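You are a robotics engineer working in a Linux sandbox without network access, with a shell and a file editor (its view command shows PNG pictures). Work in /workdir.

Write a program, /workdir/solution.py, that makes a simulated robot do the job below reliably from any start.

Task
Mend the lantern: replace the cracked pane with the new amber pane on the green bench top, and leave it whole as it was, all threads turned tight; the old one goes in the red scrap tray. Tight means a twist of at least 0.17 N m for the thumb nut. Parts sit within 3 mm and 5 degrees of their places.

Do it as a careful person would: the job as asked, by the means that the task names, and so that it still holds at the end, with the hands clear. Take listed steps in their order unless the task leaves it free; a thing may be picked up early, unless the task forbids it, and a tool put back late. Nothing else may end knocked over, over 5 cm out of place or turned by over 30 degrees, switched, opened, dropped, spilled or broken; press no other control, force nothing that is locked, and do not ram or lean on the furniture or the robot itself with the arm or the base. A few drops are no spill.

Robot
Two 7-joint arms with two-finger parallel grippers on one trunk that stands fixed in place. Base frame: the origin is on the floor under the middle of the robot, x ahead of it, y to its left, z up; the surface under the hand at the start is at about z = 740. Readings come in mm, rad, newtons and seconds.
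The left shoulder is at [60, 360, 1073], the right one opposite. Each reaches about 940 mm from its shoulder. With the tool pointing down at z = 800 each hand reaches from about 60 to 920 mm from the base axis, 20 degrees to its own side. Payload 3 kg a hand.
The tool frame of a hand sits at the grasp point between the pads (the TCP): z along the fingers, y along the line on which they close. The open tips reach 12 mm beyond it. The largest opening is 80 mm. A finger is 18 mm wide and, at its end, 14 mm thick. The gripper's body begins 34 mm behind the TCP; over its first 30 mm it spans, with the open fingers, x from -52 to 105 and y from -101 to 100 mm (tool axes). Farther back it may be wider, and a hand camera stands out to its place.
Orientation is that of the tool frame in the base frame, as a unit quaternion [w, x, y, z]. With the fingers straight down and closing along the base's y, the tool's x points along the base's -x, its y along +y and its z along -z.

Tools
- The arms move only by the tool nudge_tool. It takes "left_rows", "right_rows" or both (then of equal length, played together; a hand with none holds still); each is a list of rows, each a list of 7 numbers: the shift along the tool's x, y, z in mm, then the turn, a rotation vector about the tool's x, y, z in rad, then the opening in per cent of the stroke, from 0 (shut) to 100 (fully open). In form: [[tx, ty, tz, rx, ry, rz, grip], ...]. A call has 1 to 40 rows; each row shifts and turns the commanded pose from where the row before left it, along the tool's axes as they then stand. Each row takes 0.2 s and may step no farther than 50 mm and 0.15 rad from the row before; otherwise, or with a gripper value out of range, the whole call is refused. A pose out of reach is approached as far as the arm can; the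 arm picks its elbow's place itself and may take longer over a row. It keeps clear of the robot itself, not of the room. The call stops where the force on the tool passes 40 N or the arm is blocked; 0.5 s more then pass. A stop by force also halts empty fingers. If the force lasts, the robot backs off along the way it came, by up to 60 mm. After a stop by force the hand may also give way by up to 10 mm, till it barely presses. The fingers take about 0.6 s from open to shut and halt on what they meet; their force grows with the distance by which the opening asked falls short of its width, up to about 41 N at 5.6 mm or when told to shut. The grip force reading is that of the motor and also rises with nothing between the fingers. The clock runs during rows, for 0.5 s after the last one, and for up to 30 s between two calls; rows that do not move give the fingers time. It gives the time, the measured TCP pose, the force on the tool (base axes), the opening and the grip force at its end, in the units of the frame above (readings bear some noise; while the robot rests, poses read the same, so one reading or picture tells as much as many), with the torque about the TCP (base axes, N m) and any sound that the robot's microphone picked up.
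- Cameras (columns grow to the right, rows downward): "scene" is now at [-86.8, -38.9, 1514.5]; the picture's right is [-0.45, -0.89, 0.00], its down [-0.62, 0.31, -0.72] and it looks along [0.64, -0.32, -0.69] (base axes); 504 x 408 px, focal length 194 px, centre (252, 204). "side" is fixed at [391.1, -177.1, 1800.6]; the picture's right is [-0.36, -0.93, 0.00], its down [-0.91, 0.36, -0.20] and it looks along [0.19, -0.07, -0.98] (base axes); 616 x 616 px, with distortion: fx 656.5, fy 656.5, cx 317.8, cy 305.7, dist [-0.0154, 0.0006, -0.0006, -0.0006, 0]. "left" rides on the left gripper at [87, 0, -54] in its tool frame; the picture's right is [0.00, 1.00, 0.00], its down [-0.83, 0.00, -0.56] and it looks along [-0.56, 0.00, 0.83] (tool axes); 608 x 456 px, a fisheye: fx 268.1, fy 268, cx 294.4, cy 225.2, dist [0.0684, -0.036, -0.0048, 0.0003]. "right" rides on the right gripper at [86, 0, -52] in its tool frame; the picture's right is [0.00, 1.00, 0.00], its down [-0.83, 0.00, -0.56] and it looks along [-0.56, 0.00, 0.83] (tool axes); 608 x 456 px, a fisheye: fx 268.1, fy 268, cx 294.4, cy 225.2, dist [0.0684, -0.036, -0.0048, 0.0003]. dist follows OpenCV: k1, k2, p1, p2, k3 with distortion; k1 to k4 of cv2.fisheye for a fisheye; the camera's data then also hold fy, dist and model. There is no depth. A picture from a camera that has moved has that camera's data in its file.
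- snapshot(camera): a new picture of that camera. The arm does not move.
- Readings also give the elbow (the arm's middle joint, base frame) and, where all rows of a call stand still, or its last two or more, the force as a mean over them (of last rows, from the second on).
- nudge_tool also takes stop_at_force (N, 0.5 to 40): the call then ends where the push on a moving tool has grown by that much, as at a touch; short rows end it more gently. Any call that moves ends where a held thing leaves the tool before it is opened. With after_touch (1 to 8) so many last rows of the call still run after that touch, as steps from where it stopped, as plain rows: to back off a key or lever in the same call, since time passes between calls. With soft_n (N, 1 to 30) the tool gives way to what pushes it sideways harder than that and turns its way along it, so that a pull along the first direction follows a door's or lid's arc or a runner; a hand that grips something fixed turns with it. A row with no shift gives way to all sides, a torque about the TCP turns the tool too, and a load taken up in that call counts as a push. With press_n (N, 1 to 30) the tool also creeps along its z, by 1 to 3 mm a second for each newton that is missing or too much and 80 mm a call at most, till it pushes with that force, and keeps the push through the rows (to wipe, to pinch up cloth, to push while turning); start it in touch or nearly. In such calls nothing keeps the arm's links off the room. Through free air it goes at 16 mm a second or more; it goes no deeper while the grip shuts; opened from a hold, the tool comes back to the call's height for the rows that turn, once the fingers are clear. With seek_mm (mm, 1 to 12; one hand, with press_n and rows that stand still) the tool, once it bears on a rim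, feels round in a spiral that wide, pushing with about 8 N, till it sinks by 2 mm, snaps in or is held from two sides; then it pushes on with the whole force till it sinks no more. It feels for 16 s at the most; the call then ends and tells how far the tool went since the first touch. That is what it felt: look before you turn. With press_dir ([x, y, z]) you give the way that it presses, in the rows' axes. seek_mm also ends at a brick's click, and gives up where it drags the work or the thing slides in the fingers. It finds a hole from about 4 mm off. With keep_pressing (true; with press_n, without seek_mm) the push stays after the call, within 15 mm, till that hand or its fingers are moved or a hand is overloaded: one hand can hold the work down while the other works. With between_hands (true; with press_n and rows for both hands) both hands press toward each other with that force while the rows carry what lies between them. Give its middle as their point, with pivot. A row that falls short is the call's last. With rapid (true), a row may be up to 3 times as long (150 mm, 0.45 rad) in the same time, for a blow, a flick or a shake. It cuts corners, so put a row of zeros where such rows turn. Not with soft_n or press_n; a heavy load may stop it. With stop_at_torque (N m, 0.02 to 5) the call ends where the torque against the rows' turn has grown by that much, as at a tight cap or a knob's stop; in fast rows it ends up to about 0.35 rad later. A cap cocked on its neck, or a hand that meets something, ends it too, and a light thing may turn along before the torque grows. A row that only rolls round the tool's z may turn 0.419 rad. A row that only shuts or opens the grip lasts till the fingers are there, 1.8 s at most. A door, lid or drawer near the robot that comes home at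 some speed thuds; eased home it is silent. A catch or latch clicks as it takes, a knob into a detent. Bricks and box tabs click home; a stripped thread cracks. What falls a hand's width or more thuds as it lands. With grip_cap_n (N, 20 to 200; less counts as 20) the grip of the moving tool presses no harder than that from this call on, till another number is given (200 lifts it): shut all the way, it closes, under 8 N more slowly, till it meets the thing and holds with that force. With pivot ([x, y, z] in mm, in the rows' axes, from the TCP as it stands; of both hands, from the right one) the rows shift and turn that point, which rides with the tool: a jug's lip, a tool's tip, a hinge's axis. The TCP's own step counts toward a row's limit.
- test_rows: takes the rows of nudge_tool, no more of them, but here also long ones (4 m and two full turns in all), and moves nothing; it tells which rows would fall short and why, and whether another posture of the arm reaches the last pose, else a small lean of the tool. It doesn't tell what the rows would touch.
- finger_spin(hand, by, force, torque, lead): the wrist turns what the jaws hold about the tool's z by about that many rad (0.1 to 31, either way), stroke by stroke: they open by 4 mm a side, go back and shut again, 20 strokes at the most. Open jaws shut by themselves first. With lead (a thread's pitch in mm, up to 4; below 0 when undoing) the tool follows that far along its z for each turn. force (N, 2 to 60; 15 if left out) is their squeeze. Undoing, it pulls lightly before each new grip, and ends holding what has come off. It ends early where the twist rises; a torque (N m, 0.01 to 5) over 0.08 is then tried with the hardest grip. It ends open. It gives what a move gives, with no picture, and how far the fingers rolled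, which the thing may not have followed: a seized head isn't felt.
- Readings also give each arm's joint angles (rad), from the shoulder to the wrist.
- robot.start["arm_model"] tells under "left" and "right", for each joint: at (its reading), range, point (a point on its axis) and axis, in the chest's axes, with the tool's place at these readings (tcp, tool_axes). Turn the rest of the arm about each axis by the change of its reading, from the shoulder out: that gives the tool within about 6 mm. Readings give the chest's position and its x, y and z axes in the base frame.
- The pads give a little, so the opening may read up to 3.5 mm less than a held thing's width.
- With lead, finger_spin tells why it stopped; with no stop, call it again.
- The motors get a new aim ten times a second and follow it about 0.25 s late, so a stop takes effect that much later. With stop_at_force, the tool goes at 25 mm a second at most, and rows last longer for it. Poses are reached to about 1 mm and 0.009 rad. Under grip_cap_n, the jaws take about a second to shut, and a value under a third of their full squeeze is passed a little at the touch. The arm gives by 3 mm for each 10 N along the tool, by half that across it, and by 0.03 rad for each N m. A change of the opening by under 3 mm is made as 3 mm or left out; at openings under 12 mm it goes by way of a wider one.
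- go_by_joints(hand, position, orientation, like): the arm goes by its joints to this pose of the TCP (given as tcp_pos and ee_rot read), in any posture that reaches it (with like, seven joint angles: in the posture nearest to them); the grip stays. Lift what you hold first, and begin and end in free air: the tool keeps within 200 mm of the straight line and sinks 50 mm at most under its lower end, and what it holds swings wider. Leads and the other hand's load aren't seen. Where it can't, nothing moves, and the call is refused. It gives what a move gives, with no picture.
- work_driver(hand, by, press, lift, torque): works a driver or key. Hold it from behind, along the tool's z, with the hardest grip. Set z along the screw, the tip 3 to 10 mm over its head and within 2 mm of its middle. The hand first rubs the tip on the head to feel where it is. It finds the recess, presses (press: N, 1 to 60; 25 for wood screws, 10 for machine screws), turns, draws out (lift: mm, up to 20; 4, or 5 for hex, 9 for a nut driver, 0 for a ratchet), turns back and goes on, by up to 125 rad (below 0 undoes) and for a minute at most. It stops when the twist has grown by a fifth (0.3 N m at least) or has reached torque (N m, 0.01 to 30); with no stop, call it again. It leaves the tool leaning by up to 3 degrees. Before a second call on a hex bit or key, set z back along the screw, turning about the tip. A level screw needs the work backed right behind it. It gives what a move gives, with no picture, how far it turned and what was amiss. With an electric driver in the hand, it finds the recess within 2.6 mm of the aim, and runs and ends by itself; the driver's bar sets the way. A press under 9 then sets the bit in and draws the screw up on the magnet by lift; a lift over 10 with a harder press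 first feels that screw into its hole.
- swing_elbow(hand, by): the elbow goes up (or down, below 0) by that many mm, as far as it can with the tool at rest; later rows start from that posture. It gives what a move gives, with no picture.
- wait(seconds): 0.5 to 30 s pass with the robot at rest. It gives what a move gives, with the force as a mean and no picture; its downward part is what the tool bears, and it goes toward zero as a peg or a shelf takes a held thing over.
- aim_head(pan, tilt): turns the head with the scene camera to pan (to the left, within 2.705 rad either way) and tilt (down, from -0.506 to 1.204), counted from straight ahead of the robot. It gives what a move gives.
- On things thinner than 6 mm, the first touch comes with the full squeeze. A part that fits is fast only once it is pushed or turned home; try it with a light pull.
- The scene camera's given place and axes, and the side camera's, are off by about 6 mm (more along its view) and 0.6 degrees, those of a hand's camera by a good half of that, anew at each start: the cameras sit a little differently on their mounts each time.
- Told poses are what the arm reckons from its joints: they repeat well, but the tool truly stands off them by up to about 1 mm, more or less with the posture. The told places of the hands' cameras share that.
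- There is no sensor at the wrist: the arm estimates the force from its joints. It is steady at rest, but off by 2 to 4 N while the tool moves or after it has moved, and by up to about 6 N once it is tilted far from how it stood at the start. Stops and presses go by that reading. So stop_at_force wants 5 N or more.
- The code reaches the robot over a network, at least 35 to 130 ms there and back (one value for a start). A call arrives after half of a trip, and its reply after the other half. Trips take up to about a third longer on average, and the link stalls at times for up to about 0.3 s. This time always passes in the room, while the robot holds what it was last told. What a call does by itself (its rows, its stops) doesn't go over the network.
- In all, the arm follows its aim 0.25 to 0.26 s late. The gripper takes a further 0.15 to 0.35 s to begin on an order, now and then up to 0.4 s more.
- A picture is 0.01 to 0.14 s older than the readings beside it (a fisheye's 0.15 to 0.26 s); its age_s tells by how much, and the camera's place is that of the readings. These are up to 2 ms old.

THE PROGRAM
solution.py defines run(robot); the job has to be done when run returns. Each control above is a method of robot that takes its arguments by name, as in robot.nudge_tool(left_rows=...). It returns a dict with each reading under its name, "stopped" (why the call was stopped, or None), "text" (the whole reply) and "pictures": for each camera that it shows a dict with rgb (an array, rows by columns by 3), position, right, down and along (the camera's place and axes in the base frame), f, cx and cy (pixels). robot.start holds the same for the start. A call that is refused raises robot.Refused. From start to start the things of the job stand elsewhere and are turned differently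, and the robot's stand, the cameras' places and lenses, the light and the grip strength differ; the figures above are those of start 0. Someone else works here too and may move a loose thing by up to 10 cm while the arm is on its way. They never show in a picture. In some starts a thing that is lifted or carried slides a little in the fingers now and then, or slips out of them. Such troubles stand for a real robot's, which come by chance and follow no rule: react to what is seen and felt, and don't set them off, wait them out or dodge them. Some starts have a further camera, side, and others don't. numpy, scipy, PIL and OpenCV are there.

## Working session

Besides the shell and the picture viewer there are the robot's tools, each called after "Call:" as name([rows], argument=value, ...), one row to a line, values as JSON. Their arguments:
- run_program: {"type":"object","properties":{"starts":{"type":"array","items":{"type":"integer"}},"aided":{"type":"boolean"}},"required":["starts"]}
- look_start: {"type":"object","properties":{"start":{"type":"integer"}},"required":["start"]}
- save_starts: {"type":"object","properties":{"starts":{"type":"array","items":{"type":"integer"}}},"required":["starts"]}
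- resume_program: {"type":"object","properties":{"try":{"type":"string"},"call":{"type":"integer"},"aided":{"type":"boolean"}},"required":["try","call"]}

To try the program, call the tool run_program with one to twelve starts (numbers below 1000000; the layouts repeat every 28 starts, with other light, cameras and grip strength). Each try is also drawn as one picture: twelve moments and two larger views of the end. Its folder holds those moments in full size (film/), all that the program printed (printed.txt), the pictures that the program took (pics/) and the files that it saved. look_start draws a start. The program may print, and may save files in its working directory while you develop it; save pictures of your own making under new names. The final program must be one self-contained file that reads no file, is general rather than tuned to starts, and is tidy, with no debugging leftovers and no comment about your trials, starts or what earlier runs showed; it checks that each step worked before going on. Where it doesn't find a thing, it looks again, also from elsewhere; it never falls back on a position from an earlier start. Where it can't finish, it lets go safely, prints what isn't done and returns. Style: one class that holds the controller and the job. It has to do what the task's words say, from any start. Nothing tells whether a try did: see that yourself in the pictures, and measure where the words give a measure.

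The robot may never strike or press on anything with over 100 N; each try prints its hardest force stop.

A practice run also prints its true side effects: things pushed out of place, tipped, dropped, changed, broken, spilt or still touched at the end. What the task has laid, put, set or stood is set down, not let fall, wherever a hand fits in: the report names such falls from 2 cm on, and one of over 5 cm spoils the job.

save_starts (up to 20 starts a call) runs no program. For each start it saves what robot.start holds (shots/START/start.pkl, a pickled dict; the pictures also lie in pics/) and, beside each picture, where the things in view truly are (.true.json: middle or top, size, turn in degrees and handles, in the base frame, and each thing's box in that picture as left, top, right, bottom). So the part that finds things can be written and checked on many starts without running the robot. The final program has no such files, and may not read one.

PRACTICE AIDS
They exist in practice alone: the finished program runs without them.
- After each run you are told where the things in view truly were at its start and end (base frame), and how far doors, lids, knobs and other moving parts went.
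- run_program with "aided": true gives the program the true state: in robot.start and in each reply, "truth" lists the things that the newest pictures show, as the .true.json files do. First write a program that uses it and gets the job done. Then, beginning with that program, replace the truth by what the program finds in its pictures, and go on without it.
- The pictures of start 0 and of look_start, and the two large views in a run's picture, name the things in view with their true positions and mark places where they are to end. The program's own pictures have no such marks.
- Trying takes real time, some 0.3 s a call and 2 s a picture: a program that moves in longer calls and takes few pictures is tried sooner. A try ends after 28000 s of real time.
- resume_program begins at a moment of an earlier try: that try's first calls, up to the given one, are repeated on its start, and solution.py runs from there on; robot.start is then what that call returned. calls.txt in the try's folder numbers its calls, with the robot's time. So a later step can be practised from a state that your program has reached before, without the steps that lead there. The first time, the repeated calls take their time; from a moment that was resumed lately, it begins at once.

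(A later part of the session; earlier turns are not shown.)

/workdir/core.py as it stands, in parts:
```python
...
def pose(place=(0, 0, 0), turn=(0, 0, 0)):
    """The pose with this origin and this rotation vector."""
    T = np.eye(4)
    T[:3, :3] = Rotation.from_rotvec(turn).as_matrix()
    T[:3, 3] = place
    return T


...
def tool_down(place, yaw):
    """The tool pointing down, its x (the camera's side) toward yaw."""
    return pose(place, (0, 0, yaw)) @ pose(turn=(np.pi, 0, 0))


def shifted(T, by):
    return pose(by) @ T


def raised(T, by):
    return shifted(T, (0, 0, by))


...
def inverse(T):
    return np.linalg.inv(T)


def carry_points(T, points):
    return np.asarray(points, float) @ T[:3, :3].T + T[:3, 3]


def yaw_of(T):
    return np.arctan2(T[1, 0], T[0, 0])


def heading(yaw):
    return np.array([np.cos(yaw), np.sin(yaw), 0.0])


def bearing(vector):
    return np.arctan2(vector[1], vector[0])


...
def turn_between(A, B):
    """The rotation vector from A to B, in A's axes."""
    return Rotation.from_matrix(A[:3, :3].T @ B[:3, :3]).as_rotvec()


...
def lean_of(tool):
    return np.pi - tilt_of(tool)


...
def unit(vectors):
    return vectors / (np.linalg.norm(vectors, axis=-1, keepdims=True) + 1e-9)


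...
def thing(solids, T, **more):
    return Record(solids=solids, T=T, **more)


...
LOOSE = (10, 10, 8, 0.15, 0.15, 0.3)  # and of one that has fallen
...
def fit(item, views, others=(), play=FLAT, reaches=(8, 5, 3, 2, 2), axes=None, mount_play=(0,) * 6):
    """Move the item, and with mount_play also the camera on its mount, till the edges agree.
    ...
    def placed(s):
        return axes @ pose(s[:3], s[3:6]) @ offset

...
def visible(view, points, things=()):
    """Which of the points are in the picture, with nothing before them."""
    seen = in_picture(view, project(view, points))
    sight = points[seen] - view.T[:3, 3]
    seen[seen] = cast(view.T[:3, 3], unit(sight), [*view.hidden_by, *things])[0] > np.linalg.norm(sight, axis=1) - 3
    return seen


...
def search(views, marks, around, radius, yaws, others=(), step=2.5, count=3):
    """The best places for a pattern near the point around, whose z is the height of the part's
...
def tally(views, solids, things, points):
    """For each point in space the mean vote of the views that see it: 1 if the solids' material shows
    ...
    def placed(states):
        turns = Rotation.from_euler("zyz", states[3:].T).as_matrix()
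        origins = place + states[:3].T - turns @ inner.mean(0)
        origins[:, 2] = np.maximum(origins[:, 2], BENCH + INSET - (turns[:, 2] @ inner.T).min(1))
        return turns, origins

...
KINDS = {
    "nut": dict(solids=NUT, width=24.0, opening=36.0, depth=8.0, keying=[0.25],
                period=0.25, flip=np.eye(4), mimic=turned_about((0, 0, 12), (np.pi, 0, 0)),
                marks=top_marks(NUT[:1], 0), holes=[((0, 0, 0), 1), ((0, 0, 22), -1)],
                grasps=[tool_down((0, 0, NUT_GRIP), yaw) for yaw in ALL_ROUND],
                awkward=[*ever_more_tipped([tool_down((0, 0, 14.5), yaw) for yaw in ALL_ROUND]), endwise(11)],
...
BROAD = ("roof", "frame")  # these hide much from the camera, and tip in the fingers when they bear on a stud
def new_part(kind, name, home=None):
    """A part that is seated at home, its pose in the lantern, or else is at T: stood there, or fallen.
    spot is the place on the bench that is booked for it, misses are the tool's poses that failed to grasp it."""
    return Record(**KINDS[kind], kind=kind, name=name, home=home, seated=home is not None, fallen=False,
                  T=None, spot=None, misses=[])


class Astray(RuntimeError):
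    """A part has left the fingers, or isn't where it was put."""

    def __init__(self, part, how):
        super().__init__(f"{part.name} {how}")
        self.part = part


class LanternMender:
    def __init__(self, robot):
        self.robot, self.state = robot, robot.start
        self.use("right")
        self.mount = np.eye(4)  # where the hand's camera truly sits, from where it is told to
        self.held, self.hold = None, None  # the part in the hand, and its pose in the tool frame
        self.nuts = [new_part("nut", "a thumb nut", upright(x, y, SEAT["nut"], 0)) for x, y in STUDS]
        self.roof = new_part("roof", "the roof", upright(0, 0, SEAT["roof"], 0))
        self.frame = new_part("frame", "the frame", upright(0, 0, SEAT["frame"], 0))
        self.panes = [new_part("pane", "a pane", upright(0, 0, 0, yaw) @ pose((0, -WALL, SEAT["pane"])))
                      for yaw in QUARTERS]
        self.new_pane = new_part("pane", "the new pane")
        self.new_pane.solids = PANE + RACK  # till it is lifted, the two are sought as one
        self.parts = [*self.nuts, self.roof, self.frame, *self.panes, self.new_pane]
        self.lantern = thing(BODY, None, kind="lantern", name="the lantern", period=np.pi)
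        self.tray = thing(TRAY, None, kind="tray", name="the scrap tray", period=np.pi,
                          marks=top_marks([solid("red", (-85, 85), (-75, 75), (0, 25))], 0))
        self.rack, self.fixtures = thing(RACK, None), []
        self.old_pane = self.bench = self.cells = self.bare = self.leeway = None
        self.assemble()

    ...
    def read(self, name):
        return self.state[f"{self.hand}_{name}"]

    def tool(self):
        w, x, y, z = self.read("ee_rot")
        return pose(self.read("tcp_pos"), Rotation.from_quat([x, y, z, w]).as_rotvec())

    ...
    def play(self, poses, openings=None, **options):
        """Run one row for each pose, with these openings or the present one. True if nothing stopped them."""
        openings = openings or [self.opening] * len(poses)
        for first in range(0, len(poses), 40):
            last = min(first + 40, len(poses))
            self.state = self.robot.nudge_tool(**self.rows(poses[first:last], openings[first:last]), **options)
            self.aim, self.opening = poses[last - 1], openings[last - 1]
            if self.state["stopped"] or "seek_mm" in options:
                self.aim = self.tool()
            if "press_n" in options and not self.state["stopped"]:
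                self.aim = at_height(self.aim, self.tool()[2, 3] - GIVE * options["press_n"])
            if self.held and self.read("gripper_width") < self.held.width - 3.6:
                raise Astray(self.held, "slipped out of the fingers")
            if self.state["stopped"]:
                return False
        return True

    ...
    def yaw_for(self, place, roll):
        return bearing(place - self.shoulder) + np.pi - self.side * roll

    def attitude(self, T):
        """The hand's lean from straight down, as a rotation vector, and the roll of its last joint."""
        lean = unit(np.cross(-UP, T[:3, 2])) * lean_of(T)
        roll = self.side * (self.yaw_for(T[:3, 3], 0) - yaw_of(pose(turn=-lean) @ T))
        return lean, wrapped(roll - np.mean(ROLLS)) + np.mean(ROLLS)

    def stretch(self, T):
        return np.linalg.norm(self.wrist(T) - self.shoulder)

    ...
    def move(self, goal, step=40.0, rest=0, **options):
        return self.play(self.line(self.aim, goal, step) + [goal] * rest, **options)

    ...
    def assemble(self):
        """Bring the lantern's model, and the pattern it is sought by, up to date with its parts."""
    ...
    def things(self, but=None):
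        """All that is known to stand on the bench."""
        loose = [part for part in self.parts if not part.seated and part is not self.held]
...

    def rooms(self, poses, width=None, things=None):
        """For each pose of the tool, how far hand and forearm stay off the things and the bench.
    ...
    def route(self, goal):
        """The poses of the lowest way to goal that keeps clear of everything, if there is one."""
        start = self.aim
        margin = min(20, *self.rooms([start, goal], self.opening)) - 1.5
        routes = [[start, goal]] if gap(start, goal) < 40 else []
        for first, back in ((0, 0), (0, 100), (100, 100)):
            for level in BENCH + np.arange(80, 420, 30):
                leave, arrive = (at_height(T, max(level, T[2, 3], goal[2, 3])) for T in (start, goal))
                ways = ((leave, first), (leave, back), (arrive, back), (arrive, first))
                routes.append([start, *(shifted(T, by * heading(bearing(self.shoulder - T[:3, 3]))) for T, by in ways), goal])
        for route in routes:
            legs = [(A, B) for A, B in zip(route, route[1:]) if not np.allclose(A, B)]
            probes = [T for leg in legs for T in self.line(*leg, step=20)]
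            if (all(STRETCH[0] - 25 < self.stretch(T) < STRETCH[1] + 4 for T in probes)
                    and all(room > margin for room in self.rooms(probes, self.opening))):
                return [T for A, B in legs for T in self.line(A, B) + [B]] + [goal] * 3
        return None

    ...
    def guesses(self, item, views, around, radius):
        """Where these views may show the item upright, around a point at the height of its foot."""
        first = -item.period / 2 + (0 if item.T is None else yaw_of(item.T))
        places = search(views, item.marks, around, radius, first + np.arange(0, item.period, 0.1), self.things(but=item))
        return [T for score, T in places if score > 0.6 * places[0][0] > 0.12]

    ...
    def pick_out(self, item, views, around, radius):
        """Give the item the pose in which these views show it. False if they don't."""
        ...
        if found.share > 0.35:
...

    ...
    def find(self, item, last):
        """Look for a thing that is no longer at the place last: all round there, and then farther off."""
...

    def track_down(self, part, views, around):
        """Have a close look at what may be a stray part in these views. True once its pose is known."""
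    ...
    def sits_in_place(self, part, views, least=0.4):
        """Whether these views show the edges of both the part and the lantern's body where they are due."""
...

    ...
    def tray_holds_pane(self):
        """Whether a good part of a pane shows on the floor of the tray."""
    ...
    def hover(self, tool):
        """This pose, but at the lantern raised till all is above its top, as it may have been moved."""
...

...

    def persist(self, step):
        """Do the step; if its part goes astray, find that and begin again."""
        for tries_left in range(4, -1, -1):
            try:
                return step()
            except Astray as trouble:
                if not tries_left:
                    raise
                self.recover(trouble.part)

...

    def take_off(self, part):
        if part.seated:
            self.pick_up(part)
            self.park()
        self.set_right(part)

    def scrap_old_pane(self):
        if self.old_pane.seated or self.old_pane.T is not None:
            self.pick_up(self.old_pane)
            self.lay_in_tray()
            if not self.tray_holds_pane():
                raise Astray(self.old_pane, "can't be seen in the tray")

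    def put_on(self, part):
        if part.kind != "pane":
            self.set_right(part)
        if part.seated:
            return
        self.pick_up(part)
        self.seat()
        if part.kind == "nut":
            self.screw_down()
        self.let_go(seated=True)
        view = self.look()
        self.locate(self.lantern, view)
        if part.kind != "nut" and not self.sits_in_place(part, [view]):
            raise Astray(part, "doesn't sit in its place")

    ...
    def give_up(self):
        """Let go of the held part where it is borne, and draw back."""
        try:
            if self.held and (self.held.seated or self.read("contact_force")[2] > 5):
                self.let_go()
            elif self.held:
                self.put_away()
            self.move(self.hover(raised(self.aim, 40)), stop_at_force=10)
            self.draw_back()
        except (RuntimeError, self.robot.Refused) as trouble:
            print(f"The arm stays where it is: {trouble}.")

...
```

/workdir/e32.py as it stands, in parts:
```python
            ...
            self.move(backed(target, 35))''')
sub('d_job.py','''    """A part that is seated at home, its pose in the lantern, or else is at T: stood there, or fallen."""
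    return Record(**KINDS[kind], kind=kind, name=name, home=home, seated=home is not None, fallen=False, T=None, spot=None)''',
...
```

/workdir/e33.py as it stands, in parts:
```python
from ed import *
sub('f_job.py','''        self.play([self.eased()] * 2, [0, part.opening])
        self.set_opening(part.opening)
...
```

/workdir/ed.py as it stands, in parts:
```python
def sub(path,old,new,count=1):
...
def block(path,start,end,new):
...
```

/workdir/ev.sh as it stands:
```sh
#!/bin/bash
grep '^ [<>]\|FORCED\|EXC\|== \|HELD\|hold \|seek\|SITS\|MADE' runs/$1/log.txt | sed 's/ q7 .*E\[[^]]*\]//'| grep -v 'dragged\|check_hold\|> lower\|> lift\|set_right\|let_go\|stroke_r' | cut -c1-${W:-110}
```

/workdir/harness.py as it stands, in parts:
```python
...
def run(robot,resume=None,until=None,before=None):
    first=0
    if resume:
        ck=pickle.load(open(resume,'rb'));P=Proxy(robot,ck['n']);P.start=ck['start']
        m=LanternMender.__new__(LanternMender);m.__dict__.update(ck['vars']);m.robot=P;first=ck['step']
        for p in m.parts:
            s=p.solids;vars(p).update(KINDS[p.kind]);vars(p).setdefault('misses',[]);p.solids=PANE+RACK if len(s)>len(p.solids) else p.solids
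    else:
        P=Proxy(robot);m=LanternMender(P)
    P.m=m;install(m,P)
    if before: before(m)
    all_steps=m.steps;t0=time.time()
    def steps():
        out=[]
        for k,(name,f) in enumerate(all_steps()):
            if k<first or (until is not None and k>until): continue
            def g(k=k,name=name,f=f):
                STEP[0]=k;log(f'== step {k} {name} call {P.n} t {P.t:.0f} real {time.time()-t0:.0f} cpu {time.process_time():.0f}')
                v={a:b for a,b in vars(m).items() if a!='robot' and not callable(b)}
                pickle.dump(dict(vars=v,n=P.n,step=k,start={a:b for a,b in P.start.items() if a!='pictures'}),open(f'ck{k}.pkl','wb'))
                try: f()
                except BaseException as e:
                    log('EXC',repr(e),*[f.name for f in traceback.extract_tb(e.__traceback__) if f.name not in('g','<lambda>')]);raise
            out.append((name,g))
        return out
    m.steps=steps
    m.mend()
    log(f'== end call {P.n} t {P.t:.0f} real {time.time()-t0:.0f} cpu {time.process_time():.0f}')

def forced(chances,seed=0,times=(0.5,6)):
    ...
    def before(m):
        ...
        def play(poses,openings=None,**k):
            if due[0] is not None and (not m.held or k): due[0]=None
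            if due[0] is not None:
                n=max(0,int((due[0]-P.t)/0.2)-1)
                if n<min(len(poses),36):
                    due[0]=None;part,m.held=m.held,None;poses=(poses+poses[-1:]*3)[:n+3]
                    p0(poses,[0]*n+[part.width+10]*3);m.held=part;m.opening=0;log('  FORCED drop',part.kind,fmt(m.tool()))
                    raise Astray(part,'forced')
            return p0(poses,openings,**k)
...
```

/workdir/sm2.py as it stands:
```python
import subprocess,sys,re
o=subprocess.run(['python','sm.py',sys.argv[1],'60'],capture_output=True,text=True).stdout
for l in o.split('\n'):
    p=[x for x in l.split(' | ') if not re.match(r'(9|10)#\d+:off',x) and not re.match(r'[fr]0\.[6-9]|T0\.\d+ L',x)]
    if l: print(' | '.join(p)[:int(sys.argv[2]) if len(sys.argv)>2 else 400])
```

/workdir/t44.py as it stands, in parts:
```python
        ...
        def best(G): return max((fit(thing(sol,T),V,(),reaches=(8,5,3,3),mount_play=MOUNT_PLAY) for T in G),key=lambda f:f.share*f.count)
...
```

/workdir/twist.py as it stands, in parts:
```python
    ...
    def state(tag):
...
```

```bash
cd /workdir && cat > e34.py <<'EOF'
from ed import *
block('d_job.py','class Astray(RuntimeError):','class LanternMender:','')
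sub('d_job.py','''class LanternMender:
''','''class LanternMender:
    """The controller and the job. A step that can't be done raises a RuntimeError that says why."""

''')
sub('d_job.py','''        self.nuts = [new_part(''','''        self.stray = None  # the part that has left the fingers, or isn't where it was put
        self.nuts = [new_part(''')
sub('d_job.py','raise Astray(self.held, "slipped out of the fingers")','self.lose(self.held, "slipped out of the fingers")')
sub('f_job.py','''raise Astray(self.old_pane, "can't be seen in the tray")''','''self.lose(self.old_pane, "can't be seen in the tray")''')
sub('f_job.py','''raise Astray(part, "doesn't sit in its place")''','''self.lose(part, "doesn't sit in its place")''')
block('f_job.py','    def persist(self, step):','    def take_off(self, part):','''    def lose(self, part, how):
        """Break off the step, because its part has gone astray."""
        self.stray, self.held = part, None
        raise RuntimeError(f"{part.name} {how}")

    def persist(self, step):
        """Do the step; if its part goes astray, find that and begin again."""
        for tries_left in range(5, -1, -1):
            try:
                return step()
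            except RuntimeError:
                if self.stray is None or not tries_left:
                    raise
                self.recover()

    def recover(self):
        """Find where the stray part has come to rest."""
        part, self.stray, last = self.stray, None, (self.tool() @ self.hold)[:3, 3]
        part.T, part.seated = None, False
        self.assemble()
        self.opening = part.opening
        self.move(self.hover(raised(self.aim, 50)), rest=8)
        if part is not self.old_pane or not self.tray_holds_pane():
            self.find(part, last)

''')
sub('f_job.py','''            except (RuntimeError, self.robot.Refused) as trouble:
                print(f"Stopped''','''            except Exception as trouble:
                print(f"Stopped''')
sub('f_job.py','''        except (RuntimeError, self.robot.Refused) as trouble:
            print(f"The arm''','''        except Exception as trouble:
            print(f"The arm''')
EOF
python e34.py && ./build.sh && sed -i "s/raise Astray(part,'forced')/m.lose(part,'forced')/; s/log('EXC',repr(e),/log('EXC',repr(e).replace('RuntimeError','Astray') if m.stray else repr(e),/; s/m.robot=P;first/m.robot=P;vars(m).setdefault('stray',None);first/" harness.py && awk 'length>120 {print FILENAME": "FNR": "$0}' src/*.py; python -m pyflakes core.py 2>&1 | head
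```

```text
src/c_vision.py: 188:             state[free] -= spread[free] * np.linalg.solve(normal, slopes.T @ (trust * miss) + state[free] / spread[free])
src/c_vision.py: 191:     return Record(T=placed(state), mount=mount @ pose(state[6:9], state[9:]), share=agreed.mean(), count=int(agreed.sum()))
src/c_vision.py: 313:     votes = gaussian_filter(tally(views, solids, things, corner + step * np.moveaxis(np.indices((81,) * 3), 0, -1)), 0.8)
src/c_vision.py: 339:             if abs(unit(view.T[:3, 3] - patch[5, 5]) @ item.T[:3, 2]) > 0.4 and visible(view, patch, [item, *things]).all():
src/d_job.py: 78:                  awkward=[tipped(across_bar([0], 0, PANE_TOP - 10, (-33, -22, -12, 12, 22, 33)), np.arange(-0.85, 0.86, 0.05))],
src/d_job.py: 161:         self.aim = self.aim @ pose((inverse(self.aim) @ self.tool())[:3, 3] / 2, turn_between(self.aim, self.tool()) / 2)
src/d_job.py: 272:                 routes.append([start, *(shifted(T, by * heading(bearing(self.shoulder - T[:3, 3]))) for T, by in ways), goal])
src/d_job.py: 303:                 self.state = self.robot.go_by_joints(hand=self.hand, position=goal[:3, 3].tolist(), orientation=[w, x, y, z],
src/e_job.py: 9:             strain = max(3 * abs(self.attitude(T)[1]) + 40 * lean_of(T) + 0.5 * max(0, self.stretch(T) - 690) for T in poses)
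src/e_job.py: 40:         places = search(views, item.marks, around, radius, first + np.arange(0, item.period, 0.1), self.things(but=item))
src/e_job.py: 72:             if views and (self.track_down(item, views, foot) if item.kind in KINDS else self.pick_out(item, views, foot, 330)):
src/e_job.py: 98:         fits = [fit(thing(part.solids, T), views, others, LOOSE) for guess in guesses for T in (guess, guess @ part.mimic)]
src/e_job.py: 99:         votes = tally(views, part.solids, [self.bench, *others], np.array([carry_points(found.T, points) for found in fits]))
src/e_job.py: 104:         part.seated = part.kind != "nut" and self.sits_in_place(part, views, 0.4 if part.kind == "pane" or not best else 0.8 * best.share)
src/f_job.py: 286:         free = np.array([*self.rooms([tool_down(place, self.yaw_for(place, roll)) for roll in rolls], things=tall)]) > 12
python3.13: No module named pyflakes
```

```bash
cd /workdir && cat > e35.py <<'EOF'
from ed import *
sub('c_vision.py','''            state[free] -= spread[free] * np.linalg.solve(normal, slopes.T @ (trust * miss) + state[free] / spread[free])
''','''            gradient = slopes.T @ (trust * miss) + state[free] / spread[free]
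            state[free] -= spread[free] * np.linalg.solve(normal, gradient)
''')
sub('c_vision.py','''    return Record(T=placed(state), mount=mount @ pose(state[6:9], state[9:]), share=agreed.mean(), count=int(agreed.sum()))''',
'''    return Record(T=placed(state), mount=mount @ pose(state[6:9], state[9:]), share=agreed.mean(), count=agreed.sum())''')
sub('c_vision.py','''    votes = gaussian_filter(tally(views, solids, things, corner + step * np.moveaxis(np.indices((81,) * 3), 0, -1)), 0.8)
''','''    space = corner + step * np.moveaxis(np.indices((81,) * 3), 0, -1)
    votes = gaussian_filter(tally(views, solids, things, space), 0.8)
''')
sub('c_vision.py','''            if abs(unit(view.T[:3, 3] - patch[5, 5]) @ item.T[:3, 2]) > 0.4 and visible(view, patch, [item, *things]).all():''',
'''            facing = abs(unit(view.T[:3, 3] - patch[5, 5]) @ item.T[:3, 2]) > 0.4
            if facing and visible(view, patch, [item, *things]).all():''')
sub('d_job.py','''(-33, -22, -12, 12, 22, 33)), np.arange(-0.85, 0.86, 0.05))],''','''(-33, -22, -12, 12, 22, 33)),
                                 np.arange(-0.85, 0.86, 0.05))],''')
sub('d_job.py','''        self.aim = self.aim @ pose((inverse(self.aim) @ self.tool())[:3, 3] / 2, turn_between(self.aim, self.tool()) / 2)
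''','''        error = inverse(self.aim) @ self.tool()
        self.aim = self.aim @ pose(error[:3, 3] / 2, turn_between(np.eye(4), error) / 2)
''')
sub('d_job.py','''                ways = ((leave, first), (leave, back), (arrive, back), (arrive, first))
                routes.append([start, *(shifted(T, by * heading(bearing(self.shoulder - T[:3, 3]))) for T, by in ways), goal])
''','''                corners = [shifted(T, by * heading(bearing(self.shoulder - T[:3, 3])))
                           for T, by in ((leave, first), (leave, back), (arrive, back), (arrive, first))]
                routes.append([start, *corners, goal])
''')
sub('d_job.py','''position=goal[:3, 3].tolist(), orientation=[w, x, y, z],
                                                     like=''','''position=goal[:3, 3].tolist(),
                                                     orientation=[w, x, y, z], like=''')
sub('e_job.py','''            strain = max(3 * abs(self.attitude(T)[1]) + 40 * lean_of(T) + 0.5 * max(0, self.stretch(T) - 690) for T in poses)''',
'''            strain = max(3 * abs(self.attitude(T)[1]) + 40 * lean_of(T) + 0.5 * max(0, self.stretch(T) - 690)
                         for T in poses)''')
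sub('e_job.py','''        first = -item.period / 2 + (0 if item.T is None else yaw_of(item.T))
        places = search(views, item.marks, around, radius, first + np.arange(0, item.period, 0.1), self.things(but=item))''',
'''        yaws = (0 if item.T is None else yaw_of(item.T)) + np.arange(-item.period / 2, item.period / 2, 0.1)
        places = search(views, item.marks, around, radius, yaws, self.things(but=item))''')
sub('e_job.py','''            if views and (self.track_down(item, views, foot) if item.kind in KINDS else self.pick_out(item, views, foot, 330)):''',
'''            if views and (self.track_down(item, views, foot) if item.kind in KINDS
                          else self.pick_out(item, views, foot, 330)):''')
sub('e_job.py','''        fits = [fit(thing(part.solids, T), views, others, LOOSE) for guess in guesses for T in (guess, guess @ part.mimic)]
        votes = tally(views, part.solids, [self.bench, *others], np.array([carry_points(found.T, points) for found in fits]))
''','''        starts = [T for guess in guesses for T in (guess, guess @ part.mimic)]
        fits = [fit(thing(part.solids, T), views, others, LOOSE) for T in starts]
        probed = np.array([carry_points(found.T, points) for found in fits])
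        votes = tally(views, part.solids, [self.bench, *others], probed)
''')
sub('e_job.py','''        part.seated = part.kind != "nut" and self.sits_in_place(part, views, 0.4 if part.kind == "pane" or not best else 0.8 * best.share)
''','''        least = 0.8 * best.share if best and part.kind in BROAD else 0.4
        part.seated = part.kind != "nut" and self.sits_in_place(part, views, least)
''')
sub('f_job.py','''        free = np.array([*self.rooms([tool_down(place, self.yaw_for(place, roll)) for roll in rolls], things=tall)]) > 12
''','''        poses = [tool_down(place, self.yaw_for(place, roll)) for roll in rolls]
        free = [room > 12 for room in self.rooms(poses, things=tall)]
''')
EOF
python e35.py && ./build.sh && awk 'length>120' core.py | wc -l && cat > unused.py <<'EOF'
import ast,re
s=open('core.py').read();t=ast.parse(s)
names=[n.name for n in ast.walk(t) if isinstance(n,ast.FunctionDef)]+[x.id for n in t.body if isinstance(n,ast.Assign) for tg in n.targets for x in ast.walk(tg) if isinstance(x,ast.Name)]
print([n for n in set(names) if len(re.findall(r'\b'+n+r'\b',s))<2])
EOF
python unused.py; cp stub.py solution.py
```

```text
0
['__init__']
```

Call:
run_program(starts=[236,237,238,239,240,241,242,243,244,245,246,247], aided=true)

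```text
start 236: the program ran to its end; ended at 812 s after 446 calls; force stops 0; side effects: none; picture: runs/071_start236/film.png
truly, at the start (base frame, mm): white lantern middle [594.0, 235.0, 807.0], turned -45.0 degrees; amber pane middle [557.0, 272.0, 795.0], turned 45.0 degrees; amber pane middle [630.0, 198.0, 795.0], turned 45.0 degrees; amber pane middle [866.0, 81.0, 791.0], turned -45.0 degrees; lantern frame middle [594.0, 235.0, 847.0], turned -45.0 degrees; lantern roof middle [594.0, 235.0, 878.0], turned -45.0 degrees; thumb nut middle [520.0, 235.0, 871.0], turned -45.0 degrees; thumb nut middle [667.0, 235.0, 871.0], turned -45.0 degrees; cracked pane middle [557.0, 198.0, 795.0], turned -45.0 degrees; red scrap tray top [733.0, 30.0, 744.0], turned -41.0 degrees; leaflet middle [679.0, 485.0, 885.0], turned -59.0 degrees; light switch rocker middle [520.0, 803.0, 1193.0], turned to 7.0 degrees (shut -7.0, open 7.0); red scrap tray middle [733.0, 30.0, 752.0], turned -41.0 degrees
truly, at the end (base frame, mm): white lantern middle [596.0, 228.0, 807.0], turned -51.0 degrees; amber pane middle [564.0, 269.0, 795.0], turned 39.0 degrees; amber pane middle [629.0, 187.0, 795.0], turned 39.0 degrees; amber pane middle [555.0, 196.0, 795.0], turned -52.0 degrees; lantern frame middle [595.0, 228.0, 847.0], turned -51.0 degrees; lantern roof middle [596.0, 229.0, 878.0], turned -52.0 degrees; thumb nut middle [523.0, 236.0, 871.0], turned 48.0 degrees; thumb nut middle [669.0, 220.0, 871.0], turned 108.0 degrees; cracked pane middle [739.0, 48.0, 746.0], turned -28.0 degrees; red scrap tray top [733.0, 30.0, 744.0], turned -41.0 degrees; leaflet middle [679.0, 485.0, 885.0], turned -59.0 degrees
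truly, parts that move: light switch rocker turns from -7 (shut) to 7 (open) degrees: 7 at the start, 7 to 7 on the way, 7 at the end
The lantern is mended.

start 237: the program ran to its end; ended at 751 s after 388 calls; force stops 0; side effects: none; picture: runs/071_start237/film.png
truly, at the start (base frame, mm): white lantern middle [635.0, 135.0, 807.0], turned -54.0 degrees; amber pane middle [605.0, 177.0, 795.0], turned 36.0 degrees; amber pane middle [666.0, 93.0, 795.0], turned 36.0 degrees; amber pane middle [866.0, -60.0, 791.0], turned -45.0 degrees; lantern frame middle [635.0, 135.0, 847.0], turned -54.0 degrees; lantern roof middle [635.0, 135.0, 878.0], turned -54.0 degrees; thumb nut middle [563.0, 146.0, 871.0], turned -54.0 degrees; thumb nut middle [708.0, 123.0, 871.0], turned -54.0 degrees; cracked pane middle [593.0, 104.0, 795.0], turned -54.0 degrees; red scrap tray top [778.0, -170.0, 744.0], turned -45.0 degrees; light switch rocker middle [520.0, 662.0, 1193.0], turned to 7.0 degrees (shut -7.0, open 7.0); leaflet middle [666.0, 402.0, 885.0], turned -40.0 degrees; red scrap tray middle [778.0, -170.0, 752.0], turned -45.0 degrees
truly, at the end (base frame, mm): white lantern middle [635.0, 133.0, 807.0], turned -58.0 degrees; amber pane middle [663.0, 89.0, 795.0], turned 32.0 degrees; amber pane middle [591.0, 106.0, 795.0], turned -58.0 degrees; lantern frame middle [635.0, 134.0, 847.0], turned -58.0 degrees; lantern roof middle [635.0, 134.0, 878.0], turned -58.0 degrees; thumb nut middle [564.0, 149.0, 871.0], turned 48.0 degrees; thumb nut middle [707.0, 117.0, 871.0], turned 45.0 degrees; cracked pane middle [784.0, -174.0, 746.0], turned -120.0 degrees; red scrap tray top [778.0, -170.0, 744.0], turned -45.0 degrees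; leaflet middle [666.0, 402.0, 885.0], turned -40.0 degrees
truly, parts that move: light switch rocker turns from -7 (shut) to 7 (open) degrees: 7 at the start, 7 to 7 on the way, 7 at the end
The lantern is mended.

start 238: the program ran to its end; ended at 855 s after 467 calls; force stops 0; side effects: none; picture: runs/071_start238/film.png
truly, at the start (base frame, mm): white lantern middle [539.0, -212.0, 807.0], turned -75.0 degrees; amber pane middle [525.0, -162.0, 795.0], turned 15.0 degrees; amber pane middle [552.0, -262.0, 795.0], turned 15.0 degrees; amber pane middle [570.0, -555.0, 791.0], turned -90.0 degrees; lantern frame middle [539.0, -212.0, 847.0], turned -75.0 degrees; lantern roof middle [539.0, -212.0, 878.0], turned -75.0 degrees; thumb nut middle [475.0, -176.0, 871.0], turned -75.0 degrees; thumb nut middle [602.0, -248.0, 871.0], turned -75.0 degrees; cracked pane middle [488.0, -226.0, 795.0], turned -75.0 degrees; red scrap tray top [445.0, -496.0, 744.0], turned 168.0 degrees; leaflet middle [734.0, -123.0, 885.0], turned -89.0 degrees; red scrap tray middle [445.0, -496.0, 752.0], turned 168.0 degrees; light switch rocker middle [835.0, 200.0, 1193.0], turned to 7.0 degrees (shut -7.0, open 7.0)
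truly, at the end (base frame, mm): white lantern middle [540.0, -210.0, 807.0], turned -75.0 degrees; amber pane middle [527.0, -160.0, 795.0], turned 15.0 degrees; amber pane middle [554.0, -261.0, 795.0], turned 15.0 degrees; amber pane middle [490.0, -224.0, 795.0], turned -75.0 degrees; lantern frame middle [540.0, -210.0, 847.0], turned -75.0 degrees; lantern roof middle [540.0, -210.0, 878.0], turned -75.0 degrees; thumb nut middle [477.0, -174.0, 871.0], turned -52.0 degrees; thumb nut middle [604.0, -247.0, 871.0], turned 65.0 degrees; cracked pane middle [446.0, -492.0, 746.0], turned 3.0 degrees; red scrap tray top [445.0, -500.0, 744.0], turned 168.0 degrees; red scrap tray middle [445.0, -500.0, 752.0], turned 168.0 degrees
truly, parts that move: light switch rocker turns from -7 (shut) to 7 (open) degrees: 7 at the start, 7 to 7 on the way, 7 at the end
The lantern is mended.

start 239: the program ran to its end; ended at 1158 s after 622 calls; force stops 0; side effects: none; picture: runs/071_start239/film.png
truly, at the start (base frame, mm): white lantern middle [593.0, -220.0, 807.0], turned -61.0 degrees; amber pane middle [568.0, -175.0, 795.0], turned 29.0 degrees; amber pane middle [618.0, -266.0, 795.0], turned 29.0 degrees; amber pane middle [570.0, -605.0, 791.0], turned -90.0 degrees; lantern frame middle [593.0, -220.0, 847.0], turned -61.0 degrees; lantern roof middle [593.0, -220.0, 878.0], turned -61.0 degrees; thumb nut middle [522.0, -200.0, 871.0], turned -61.0 degrees; thumb nut middle [664.0, -240.0, 871.0], turned -61.0 degrees; cracked pane middle [547.0, -246.0, 795.0], turned -61.0 degrees; red scrap tray top [423.0, -524.0, 744.0], turned -47.0 degrees; red scrap tray middle [423.0, -524.0, 752.0], turned -47.0 degrees;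 leaflet middle [769.0, -150.0, 885.0], turned -90.0 degrees; light switch rocker middle [835.0, 150.0, 1193.0], turned to 7.0 degrees (shut -7.0, open 7.0)
truly, at the end (base frame, mm): white lantern middle [603.0, -211.0, 807.0], turned -71.0 degrees; amber pane middle [586.0, -161.0, 795.0], turned 19.0 degrees; amber pane middle [620.0, -259.0, 795.0], turned 19.0 degrees; amber pane middle [553.0, -227.0, 795.0], turned -71.0 degrees; lantern frame middle [602.0, -211.0, 847.0], turned -71.0 degrees; lantern roof middle [603.0, -211.0, 878.0], turned -71.0 degrees; thumb nut middle [537.0, -178.0, 871.0], turned 0.0 degrees; thumb nut middle [669.0, -243.0, 871.0], turned -31.0 degrees; cracked pane middle [416.0, -530.0, 746.0], turned -47.0 degrees; red scrap tray top [423.0, -524.0, 744.0], turned -47.0 degrees; red scrap tray middle [423.0, -524.0, 752.0], turned -47.0 degrees
truly, parts that move: light switch rocker turns from -7 (shut) to 7 (open) degrees: 7 at the start, 7 to 7 on the way, 7 at the end
The lantern is mended.

start 240: the program ran to its end; ended at 806 s after 427 calls; force stops 0; side effects: none; picture: runs/071_start240/film.png
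truly, at the start (base frame, mm): white lantern middle [528.0, -316.0, 807.0], turned -106.0 degrees; amber pane middle [542.0, -266.0, 795.0], turned -16.0 degrees; amber pane middle [513.0, -366.0, 795.0], turned -16.0 degrees; amber pane middle [620.0, -505.0, 791.0], turned -90.0 degrees; lantern frame middle [528.0, -316.0, 847.0], turned -106.0 degrees; lantern roof middle [528.0, -316.0, 878.0], turned -106.0 degrees; thumb nut middle [493.0, -251.0, 871.0], turned -106.0 degrees; thumb nut middle [563.0, -380.0, 871.0], turned -106.0 degrees; cracked pane middle [478.0, -301.0, 795.0], turned -106.0 degrees; red scrap tray top [480.0, -520.0, 744.0], turned -90.0 degrees; red scrap tray middle [480.0, -520.0, 752.0], turned -90.0 degrees
truly, at the end (base frame, mm): white lantern middle [530.0, -318.0, 807.0], turned -107.0 degrees; amber pane middle [546.0, -268.0, 795.0], turned -17.0 degrees; amber pane middle [481.0, -304.0, 795.0], turned 73.0 degrees; lantern frame middle [530.0, -318.0, 847.0], turned -107.0 degrees; lantern roof middle [530.0, -318.0, 878.0], turned -107.0 degrees; thumb nut middle [495.0, -254.0, 871.0], turned -117.0 degrees; thumb nut middle [565.0, -383.0, 871.0], turned -97.0 degrees; cracked pane middle [479.0, -526.0, 746.0], turned 165.0 degrees; red scrap tray top [480.0, -520.0, 744.0], turned -90.0 degrees; red scrap tray middle [480.0, -520.0, 752.0], turned -90.0 degrees
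The lantern is mended.

start 241: the program ran to its end; ended at 1019 s after 556 calls; force stops 0; side effects: none; picture: runs/071_start241/film.png
truly, at the start (base frame, mm): white lantern middle [658.0, 233.0, 807.0], turned 29.0 degrees; amber pane middle [633.0, 278.0, 795.0], turned 29.0 degrees; amber pane middle [612.0, 208.0, 795.0], turned 119.0 degrees; amber pane middle [866.0, 81.0, 791.0], turned -45.0 degrees; lantern frame middle [658.0, 233.0, 847.0], turned 29.0 degrees; lantern roof middle [658.0, 233.0, 878.0], turned 29.0 degrees; thumb nut middle [637.0, 162.0, 871.0], turned 29.0 degrees; thumb nut middle [678.0, 303.0, 871.0], turned 29.0 degrees; cracked pane middle [683.0, 187.0, 795.0], turned 29.0 degrees; red scrap tray top [768.0, 6.0, 744.0], turned -135.0 degrees; leaflet middle [643.0, 506.0, 885.0], turned -43.0 degrees
truly, at the end (base frame, mm): white lantern middle [653.0, 238.0, 807.0], turned 25.0 degrees; amber pane middle [605.0, 216.0, 795.0], turned 115.0 degrees; amber pane middle [675.0, 191.0, 795.0], turned 25.0 degrees; lantern frame middle [652.0, 238.0, 847.0], turned -155.0 degrees; lantern roof middle [652.0, 237.0, 878.0], turned 25.0 degrees; thumb nut middle [627.0, 169.0, 871.0], turned 86.0 degrees; thumb nut middle [678.0, 307.0, 871.0], turned -170.0 degrees; cracked pane middle [773.0, 9.0, 746.0], turned -45.0 degrees; red scrap tray top [768.0, 6.0, 744.0], turned -135.0 degrees; leaflet middle [643.0, 506.0, 885.0], turned -43.0 degrees
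The lantern is mended.

start 242: the program ran to its end; ended at 890 s after 544 calls; force stops 0; side effects: none; picture: runs/071_start242/film.png
truly, at the start (base frame, mm): white lantern middle [634.0, 257.0, 807.0], turned -36.0 degrees; amber pane middle [592.0, 288.0, 795.0], turned 54.0 degrees; amber pane middle [676.0, 226.0, 795.0], turned 54.0 degrees; amber pane middle [902.0, -25.0, 791.0], turned -45.0 degrees; lantern frame middle [634.0, 257.0, 847.0], turned -36.0 degrees; lantern roof middle [634.0, 257.0, 878.0], turned -36.0 degrees; thumb nut middle [561.0, 246.0, 871.0], turned -36.0 degrees; thumb nut middle [707.0, 268.0, 871.0], turned -36.0 degrees; cracked pane middle [603.0, 215.0, 795.0], turned -36.0 degrees; red scrap tray top [711.0, 24.0, 744.0], turned 119.0 degrees; leaflet middle [748.0, 407.0, 885.0], turned -42.0 degrees; red scrap tray middle [711.0, 24.0, 752.0], turned 119.0 degrees
truly, at the end (base frame, mm): white lantern middle [634.0, 261.0, 807.0], turned -40.0 degrees; amber pane middle [594.0, 294.0, 795.0], turned 50.0 degrees; amber pane middle [673.0, 227.0, 795.0], turned 50.0 degrees; amber pane middle [600.0, 221.0, 795.0], turned -40.0 degrees; lantern frame middle [634.0, 260.0, 847.0], turned -40.0 degrees; lantern roof middle [634.0, 261.0, 878.0], turned -40.0 degrees; thumb nut middle [561.0, 255.0, 871.0], turned 73.0 degrees; thumb nut middle [707.0, 267.0, 871.0], turned 85.0 degrees; cracked pane middle [705.0, 21.0, 746.0], turned -46.0 degrees; red scrap tray top [707.0, 21.0, 744.0], turned 119.0 degrees
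The lantern is mended.

start 243: the program ran to its end; ended at 796 s after 401 calls; force stops 0; side effects: none; picture: runs/071_start243/film.png
truly, at the start (base frame, mm): white lantern middle [517.0, 338.0, 807.0], turned -55.0 degrees; amber pane middle [487.0, 381.0, 795.0], turned 35.0 degrees; amber pane middle [546.0, 296.0, 795.0], turned 35.0 degrees; amber pane middle [866.0, 81.0, 791.0], turned -45.0 degrees; lantern frame middle [517.0, 338.0, 847.0], turned -55.0 degrees; lantern roof middle [517.0, 338.0, 878.0], turned -55.0 degrees; thumb nut middle [444.0, 351.0, 871.0], turned -55.0 degrees; thumb nut middle [589.0, 325.0, 871.0], turned -55.0 degrees; cracked pane middle [474.0, 309.0, 795.0], turned -55.0 degrees; red scrap tray top [660.0, 128.0, 744.0], turned 149.0 degrees; red scrap tray middle [660.0, 128.0, 752.0], turned 149.0 degrees; leaflet middle [707.0, 478.0, 885.0], turned -37.0 degrees
truly, at the end (base frame, mm): white lantern middle [516.0, 340.0, 807.0], turned -57.0 degrees; amber pane middle [545.0, 296.0, 795.0], turned 33.0 degrees; amber pane middle [473.0, 311.0, 795.0], turned -57.0 degrees; lantern frame middle [515.0, 340.0, 847.0], turned -57.0 degrees; lantern roof middle [515.0, 340.0, 878.0], turned -57.0 degrees; thumb nut middle [444.0, 355.0, 871.0], turned -51.0 degrees; thumb nut middle [588.0, 324.0, 871.0], turned 58.0 degrees; cracked pane middle [658.0, 123.0, 746.0], turned -16.0 degrees; red scrap tray top [659.0, 126.0, 744.0], turned 149.0 degrees
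The lantern is mended.

start 244: the program ran to its end; ended at 740 s after 387 calls; force stops 0; side effects: none; picture: runs/071_start244/film.png
truly, at the start (base frame, mm): white lantern middle [480.0, -256.0, 807.0], turned -119.0 degrees; amber pane middle [505.0, -211.0, 795.0], turned -29.0 degrees; amber pane middle [455.0, -302.0, 795.0], turned -29.0 degrees; amber pane middle [570.0, -605.0, 791.0], turned -90.0 degrees; lantern frame middle [480.0, -256.0, 847.0], turned -119.0 degrees; lantern roof middle [480.0, -256.0, 878.0], turned -119.0 degrees; thumb nut middle [459.0, -186.0, 871.0], turned -119.0 degrees; thumb nut middle [500.0, -327.0, 871.0], turned -119.0 degrees; cracked pane middle [434.0, -231.0, 795.0], turned -119.0 degrees; red scrap tray top [430.0, -620.0, 744.0], turned -90.0 degrees; leaflet middle [667.0, -238.0, 885.0], turned -93.0 degrees; red scrap tray middle [430.0, -620.0, 752.0], turned -90.0 degrees
truly, at the end (base frame, mm): white lantern middle [482.0, -257.0, 807.0], turned -119.0 degrees; amber pane middle [508.0, -211.0, 795.0], turned -29.0 degrees; amber pane middle [456.0, -302.0, 795.0], turned -29.0 degrees; amber pane middle [437.0, -232.0, 795.0], turned 61.0 degrees; lantern frame middle [482.0, -257.0, 847.0], turned -119.0 degrees; lantern roof middle [482.0, -257.0, 878.0], turned -119.0 degrees; thumb nut middle [462.0, -186.0, 871.0], turned -54.0 degrees; thumb nut middle [502.0, -327.0, 871.0], turned -136.0 degrees; cracked pane middle [431.0, -621.0, 746.0], turned 165.0 degrees; red scrap tray top [430.0, -620.0, 744.0], turned -90.0 degrees; leaflet middle [667.0, -238.0, 885.0], turned -93.0 degrees
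The lantern is mended.

start 245: the program ran to its end; ended at 836 s after 465 calls; force stops 0; side effects: none; picture: runs/071_start245/film.png
truly, at the start (base frame, mm): white lantern middle [588.0, -133.0, 807.0], turned -29.0 degrees; amber pane middle [543.0, -108.0, 795.0], turned 61.0 degrees; amber pane middle [634.0, -159.0, 795.0], turned 61.0 degrees; amber pane middle [620.0, -505.0, 791.0], turned -90.0 degrees; lantern frame middle [588.0, -133.0, 847.0], turned -29.0 degrees; lantern roof middle [588.0, -133.0, 878.0], turned -29.0 degrees; thumb nut middle [518.0, -153.0, 871.0], turned -29.0 degrees; thumb nut middle [659.0, -114.0, 871.0], turned -29.0 degrees; cracked pane middle [563.0, -179.0, 795.0], turned -29.0 degrees; red scrap tray top [491.0, -456.0, 744.0], turned -126.0 degrees; leaflet middle [795.0, -50.0, 885.0], turned -95.0 degrees; red scrap tray middle [491.0, -456.0, 752.0], turned -126.0 degrees
truly, at the end (base frame, mm): white lantern middle [590.0, -130.0, 807.0], turned -26.0 degrees; amber pane middle [542.0, -108.0, 795.0], turned 64.0 degrees; amber pane middle [637.0, -152.0, 795.0], turned 65.0 degrees; amber pane middle [567.0, -178.0, 795.0], turned -25.0 degrees; lantern frame middle [589.0, -130.0, 847.0], turned -26.0 degrees; lantern roof middle [589.0, -130.0, 878.0], turned -25.0 degrees; thumb nut middle [520.0, -155.0, 871.0], turned 8.0 degrees; thumb nut middle [659.0, -106.0, 871.0], turned 142.0 degrees; cracked pane middle [492.0, -456.0, 746.0], turned -21.0 degrees; red scrap tray top [491.0, -456.0, 744.0], turned -126.0 degrees; red scrap tray middle [491.0, -456.0, 752.0], turned -126.0 degrees
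The lantern is mended.

start 246: the program ran to its end; ended at 713 s after 361 calls; force stops 0; side effects: none; picture: runs/071_start246/film.png
truly, at the start (base frame, mm): white lantern middle [440.0, -191.0, 807.0], turned -88.0 degrees; amber pane middle [438.0, -139.0, 795.0], turned 2.0 degrees; amber pane middle [441.0, -243.0, 795.0], turned 2.0 degrees; amber pane middle [570.0, -505.0, 791.0], turned -90.0 degrees; lantern frame middle [440.0, -191.0, 847.0], turned -88.0 degrees; lantern roof middle [440.0, -191.0, 878.0], turned -88.0 degrees; thumb nut middle [386.0, -141.0, 871.0], turned -88.0 degrees; thumb nut middle [493.0, -242.0, 871.0], turned -88.0 degrees; cracked pane middle [388.0, -193.0, 795.0], turned -88.0 degrees; red scrap tray top [448.0, -467.0, 744.0], turned -14.0 degrees; red scrap tray middle [448.0, -467.0, 752.0], turned -14.0 degrees; leaflet middle [703.0, -61.0, 885.0], turned -79.0 degrees
truly, at the end (base frame, mm): white lantern middle [441.0, -193.0, 807.0], turned -89.0 degrees; amber pane middle [440.0, -141.0, 795.0], turned 1.0 degrees; amber pane middle [442.0, -245.0, 795.0], turned 1.0 degrees; amber pane middle [389.0, -195.0, 795.0], turned 91.0 degrees; lantern frame middle [440.0, -194.0, 847.0], turned -89.0 degrees; lantern roof middle [441.0, -194.0, 878.0], turned -89.0 degrees; thumb nut middle [388.0, -142.0, 871.0], turned -100.0 degrees; thumb nut middle [494.0, -244.0, 871.0], turned -86.0 degrees; cracked pane middle [447.0, -474.0, 746.0], turned -179.0 degrees; red scrap tray top [448.0, -471.0, 744.0], turned -14.0 degrees; red scrap tray middle [448.0, -471.0, 752.0], turned -14.0 degrees
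The lantern is mended.

start 247: the program ran to its end; ended at 782 s after 383 calls; force stops 0; side effects: none; picture: runs/071_start247/film.png
truly, at the start (base frame, mm): white lantern middle [447.0, -340.0, 807.0], turned -122.0 degrees; amber pane middle [474.0, -296.0, 795.0], turned -32.0 degrees; amber pane middle [420.0, -385.0, 795.0], turned -32.0 degrees; amber pane middle [570.0, -555.0, 791.0], turned -90.0 degrees; lantern frame middle [447.0, -340.0, 847.0], turned -122.0 degrees; lantern roof middle [447.0, -340.0, 878.0], turned -122.0 degrees; thumb nut middle [430.0, -269.0, 871.0], turned -122.0 degrees; thumb nut middle [464.0, -412.0, 871.0], turned -122.0 degrees; cracked pane middle [403.0, -313.0, 795.0], turned -122.0 degrees; red scrap tray top [430.0, -570.0, 744.0], turned -90.0 degrees; leaflet middle [713.0, -162.0, 885.0], turned -99.0 degrees; red scrap tray middle [430.0, -570.0, 752.0], turned -90.0 degrees
truly, at the end (base frame, mm): white lantern middle [447.0, -342.0, 807.0], turned -122.0 degrees; amber pane middle [475.0, -299.0, 795.0], turned -32.0 degrees; amber pane middle [403.0, -315.0, 795.0], turned 58.0 degrees; lantern frame middle [446.0, -343.0, 847.0], turned -123.0 degrees; lantern roof middle [447.0, -342.0, 878.0], turned -123.0 degrees; thumb nut middle [431.0, -271.0, 871.0], turned -144.0 degrees; thumb nut middle [463.0, -414.0, 871.0], turned -141.0 degrees; cracked pane middle [431.0, -574.0, 746.0], turned 166.0 degrees; red scrap tray top [430.0, -570.0, 744.0], turned -90.0 degrees
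The lantern is mended.
```

```bash
cd /workdir && python sm2.py 071 330; ./ev.sh 071_start241 | sed -n '/step 7/,/step 8/p' | cut -c1-170
```

```text
start236 T0.25 L0.25 | p0.57
start237 T0.55 L0.55 | p0.49
start238 p0.55
start239 1#118:Astray('a thumb nut slipped out of the fingers') take_off park set | 1#135:nut z872 e0.5 t89/85 q1.74 | T1.57 L0.12 | 1#163:nut z752 e1.0 t85/85 q1.95 | T1.11 L0.39 | 1#195:nut z751 e1.3 t0/0 q2.05 | 6#294:seek | p0.77
start240 p0.58
start241 3#143:Astray('the roof slipped out of the fingers') take_off pick_up lif | 3#160:roof z878 e0.5 t0/0 q1.68 S | p0.60 | 7#246:Astray('the frame slipped out of the fingers') put_on pick_up lift | f0.14 | 7#263:frame z747 e0.9 t0/0 q1.75
start242 T0.70 L0.70 | p0.77
start243 T0.25 L0.25 | p0.51
start244 p0.50
start245 p0.53 | 9#240:seek 
start246 p0.48
start247 6#163:seek | p0.61
== step 7 put on the frame call 239 t 515 real 584 cpu 53
 > take the frame
EXC Astray('the frame slipped out of the fingers') put_on pick_up lift move play lose
 > recover
 > find the frame 
    SITS frame 4v 0.14 n75
    MADE frame 4 [409.1, 480.9, 747.0] yaw-135 tilt0 seated0 best (1.75, 0.91) TRUE [([410.0, 481.0, 747.0], 4
== step 7 put on the frame call 263 t 569 real 634 cpu 65
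 > take the frame
 > seat
    hold [  0.29 -52.72  15.05] [-0.001, 0.0, 0.002]
 > has_tipped
 < has_tipped False
 < lower True
    SITS frame 1v 0.88 n288
== step 8 put on the roof call 279 t 607 real 663 cpu 67
```

```bash
cd /workdir && cat > t53.py <<'EOF'
import glob,re,sys
for f in sorted(glob.glob('runs/0[5-9]*/log.txt')):
    L=open(f).read().split('\n');step=0
    for i,l in enumerate(L):
        m=re.match(r'== step (\d+)',l)
        if m: step=int(m.group(1))
        if step and l.startswith('    search'):
            prev=L[i-1];m=re.search(r'fit (\w+).*share (\S+).*err\[([^]]*)\]',prev)
            if m:
                e=[float(x) for x in m.group(3).split()]
                if abs(e[0])+abs(e[1])>12: print(f[5:-8],step,m.group(1),m.group(2),[round(x) for x in e[:2]],'->',re.sub(r'\(.*err','',L[i+1])[4:70])
EOF
python t53.py | tail -40
```

```text
052_start16 7 frame 0.14 [47, 24] -> fit frame 1v share 0.68 n226 [-0.93 -0.97  0.36] -0.3 tilt0
053_start109 7 frame 0.09 [-55, -42] -> fit frame 1v share 0.87 n240 [-1.05 -0.38 -0.19] 0.1 tilt0
053_start111 10 nut 0.00 [4, -61] -> fit nut 1v share 0.88 n77 [ 0.86 -0.84 -0.44] 18.0 tilt0
055_start117 7 frame 0.07 [82, -47] -> fit frame 1v share 0.57 n124 [ 0.95 -0.77 -0.51] -0.6 tilt0
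055_start118 7 frame 0.06 [-10, -61] -> fit frame 1v share 0.81 n242 [ 0.87  1.28 -0.48] -0.2 tilt0
056_start132 8 roof 0.08 [37, -76] -> fit roof 1v share 0.97 n226 [ 0.89 -0.6  -0.34] -0.0 tilt0
056_start134 8 roof 0.21 [56, 23] -> fit roof 1v share 0.98 n135 [-0.37 -0.   -0.54] -0.6 tilt0
056_start136 8 roof 0.12 [31, 51] -> fit roof 1v share 0.94 n186 [-0.43  0.82  0.04] -0.4 tilt0
056_start138 8 roof 0.00 [55, -60] -> fit roof 1v share 1.00 n116 [-0.12  0.27  0.15] 0.3 tilt0
059_start140 7 frame 0.05 [15, -93] -> fit frame 1v share 0.86 n254 [-0.55 -0.08  0.03] 0.3 tilt0
059_start150 10 white 0.40 [4, -12] -> fit white lantern 1v share 0.83 n196 [0.65 0.08 0.  ] 0.2 tilt0
059_start152 7 frame 0.14 [18, -53] -> fit frame 1v share 0.86 n261 [ 0.11 -0.17 -0.17] 0.4 tilt0
061_start149 6 white 0.41 [109, -218] -> fit white lantern 1v share 0.42 n188 [ 108.87 -217.81    0.  ] -12
063_start215 10 nut 0.00 [-41, 47] -> fit nut 1v share 0.77 n72 [-1.18 -0.12 -0.12] -9.5 tilt0
063_start220 8 roof 0.00 [93, -5] -> fit roof 1v share 0.88 n183 [-0.09  0.64 -0.1 ] 0.2 tilt0
064_start206 7 white 0.22 [7, -9] -> fit white lantern 1v share 0.49 n268 [ 9.26 -8.61  0.  ] 9.3 tilt0
064_start206 8 white 0.30 [9, -9] -> ind the lantern 
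064_start206 8 white 0.25 [9, -9] -> ind the lantern 
064_start206 8 white 0.34 [9, -9] -> ind the lantern 
064_start206 8 white 0.31 [9, -9] -> ind the lantern 
064_start206 8 white 0.33 [9, -9] -> ind the lantern 
064_start206 8 white 0.34 [9, -9] -> ind the lantern 
064_start206 8 white 0.37 [9, -9] -> ind the lantern 
064_start206 8 white 0.33 [9, -9] -> ind the lantern 
064_start206 8 white 0.31 [9, -9] -> ind the lantern 
064_start206 8 white 0.33 [9, -9] -> ind the lantern 
066_start210 7 white 0.05 [-209, 276] -> ind the lantern 
067_start219 8 roof 0.05 [-48, -18] -> fit roof 1v share 0.99 n196 [ 0.04  0.78 -0.39] 0.5 tilt0
069_start218 8 roof 0.16 [-83, -21] -> fit roof 1v share 0.99 n170 [-0.82 -0.24  0.  ] 0.4 tilt0
070_start227 9 nut 0.00 [-25, -79] -> fit nut 1v share 0.89 n87 [-1.08  0.23  0.17] -26.3 tilt0
070_start230 9 nut 0.00 [-63, 30] -> fit nut 1v share 0.85 n76 [ 0.62  0.11 -0.38] -20.6 tilt0
071_start243 8 roof 0.03 [-31, -60] -> fit roof 1v share 1.00 n168 [-0.1   0.19  0.16] 0.4 tilt0
071_start245 7 frame 0.17 [-85, 13] -> fit frame 1v share 0.99 n354 [-0.06 -0.24 -0.46] -0.2 tilt0
071_start247 7 frame 0.04 [-47, 36] -> fit frame 1v share 0.77 n224 [ 0.58 -0.24 -0.46] 0.4 tilt0
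```

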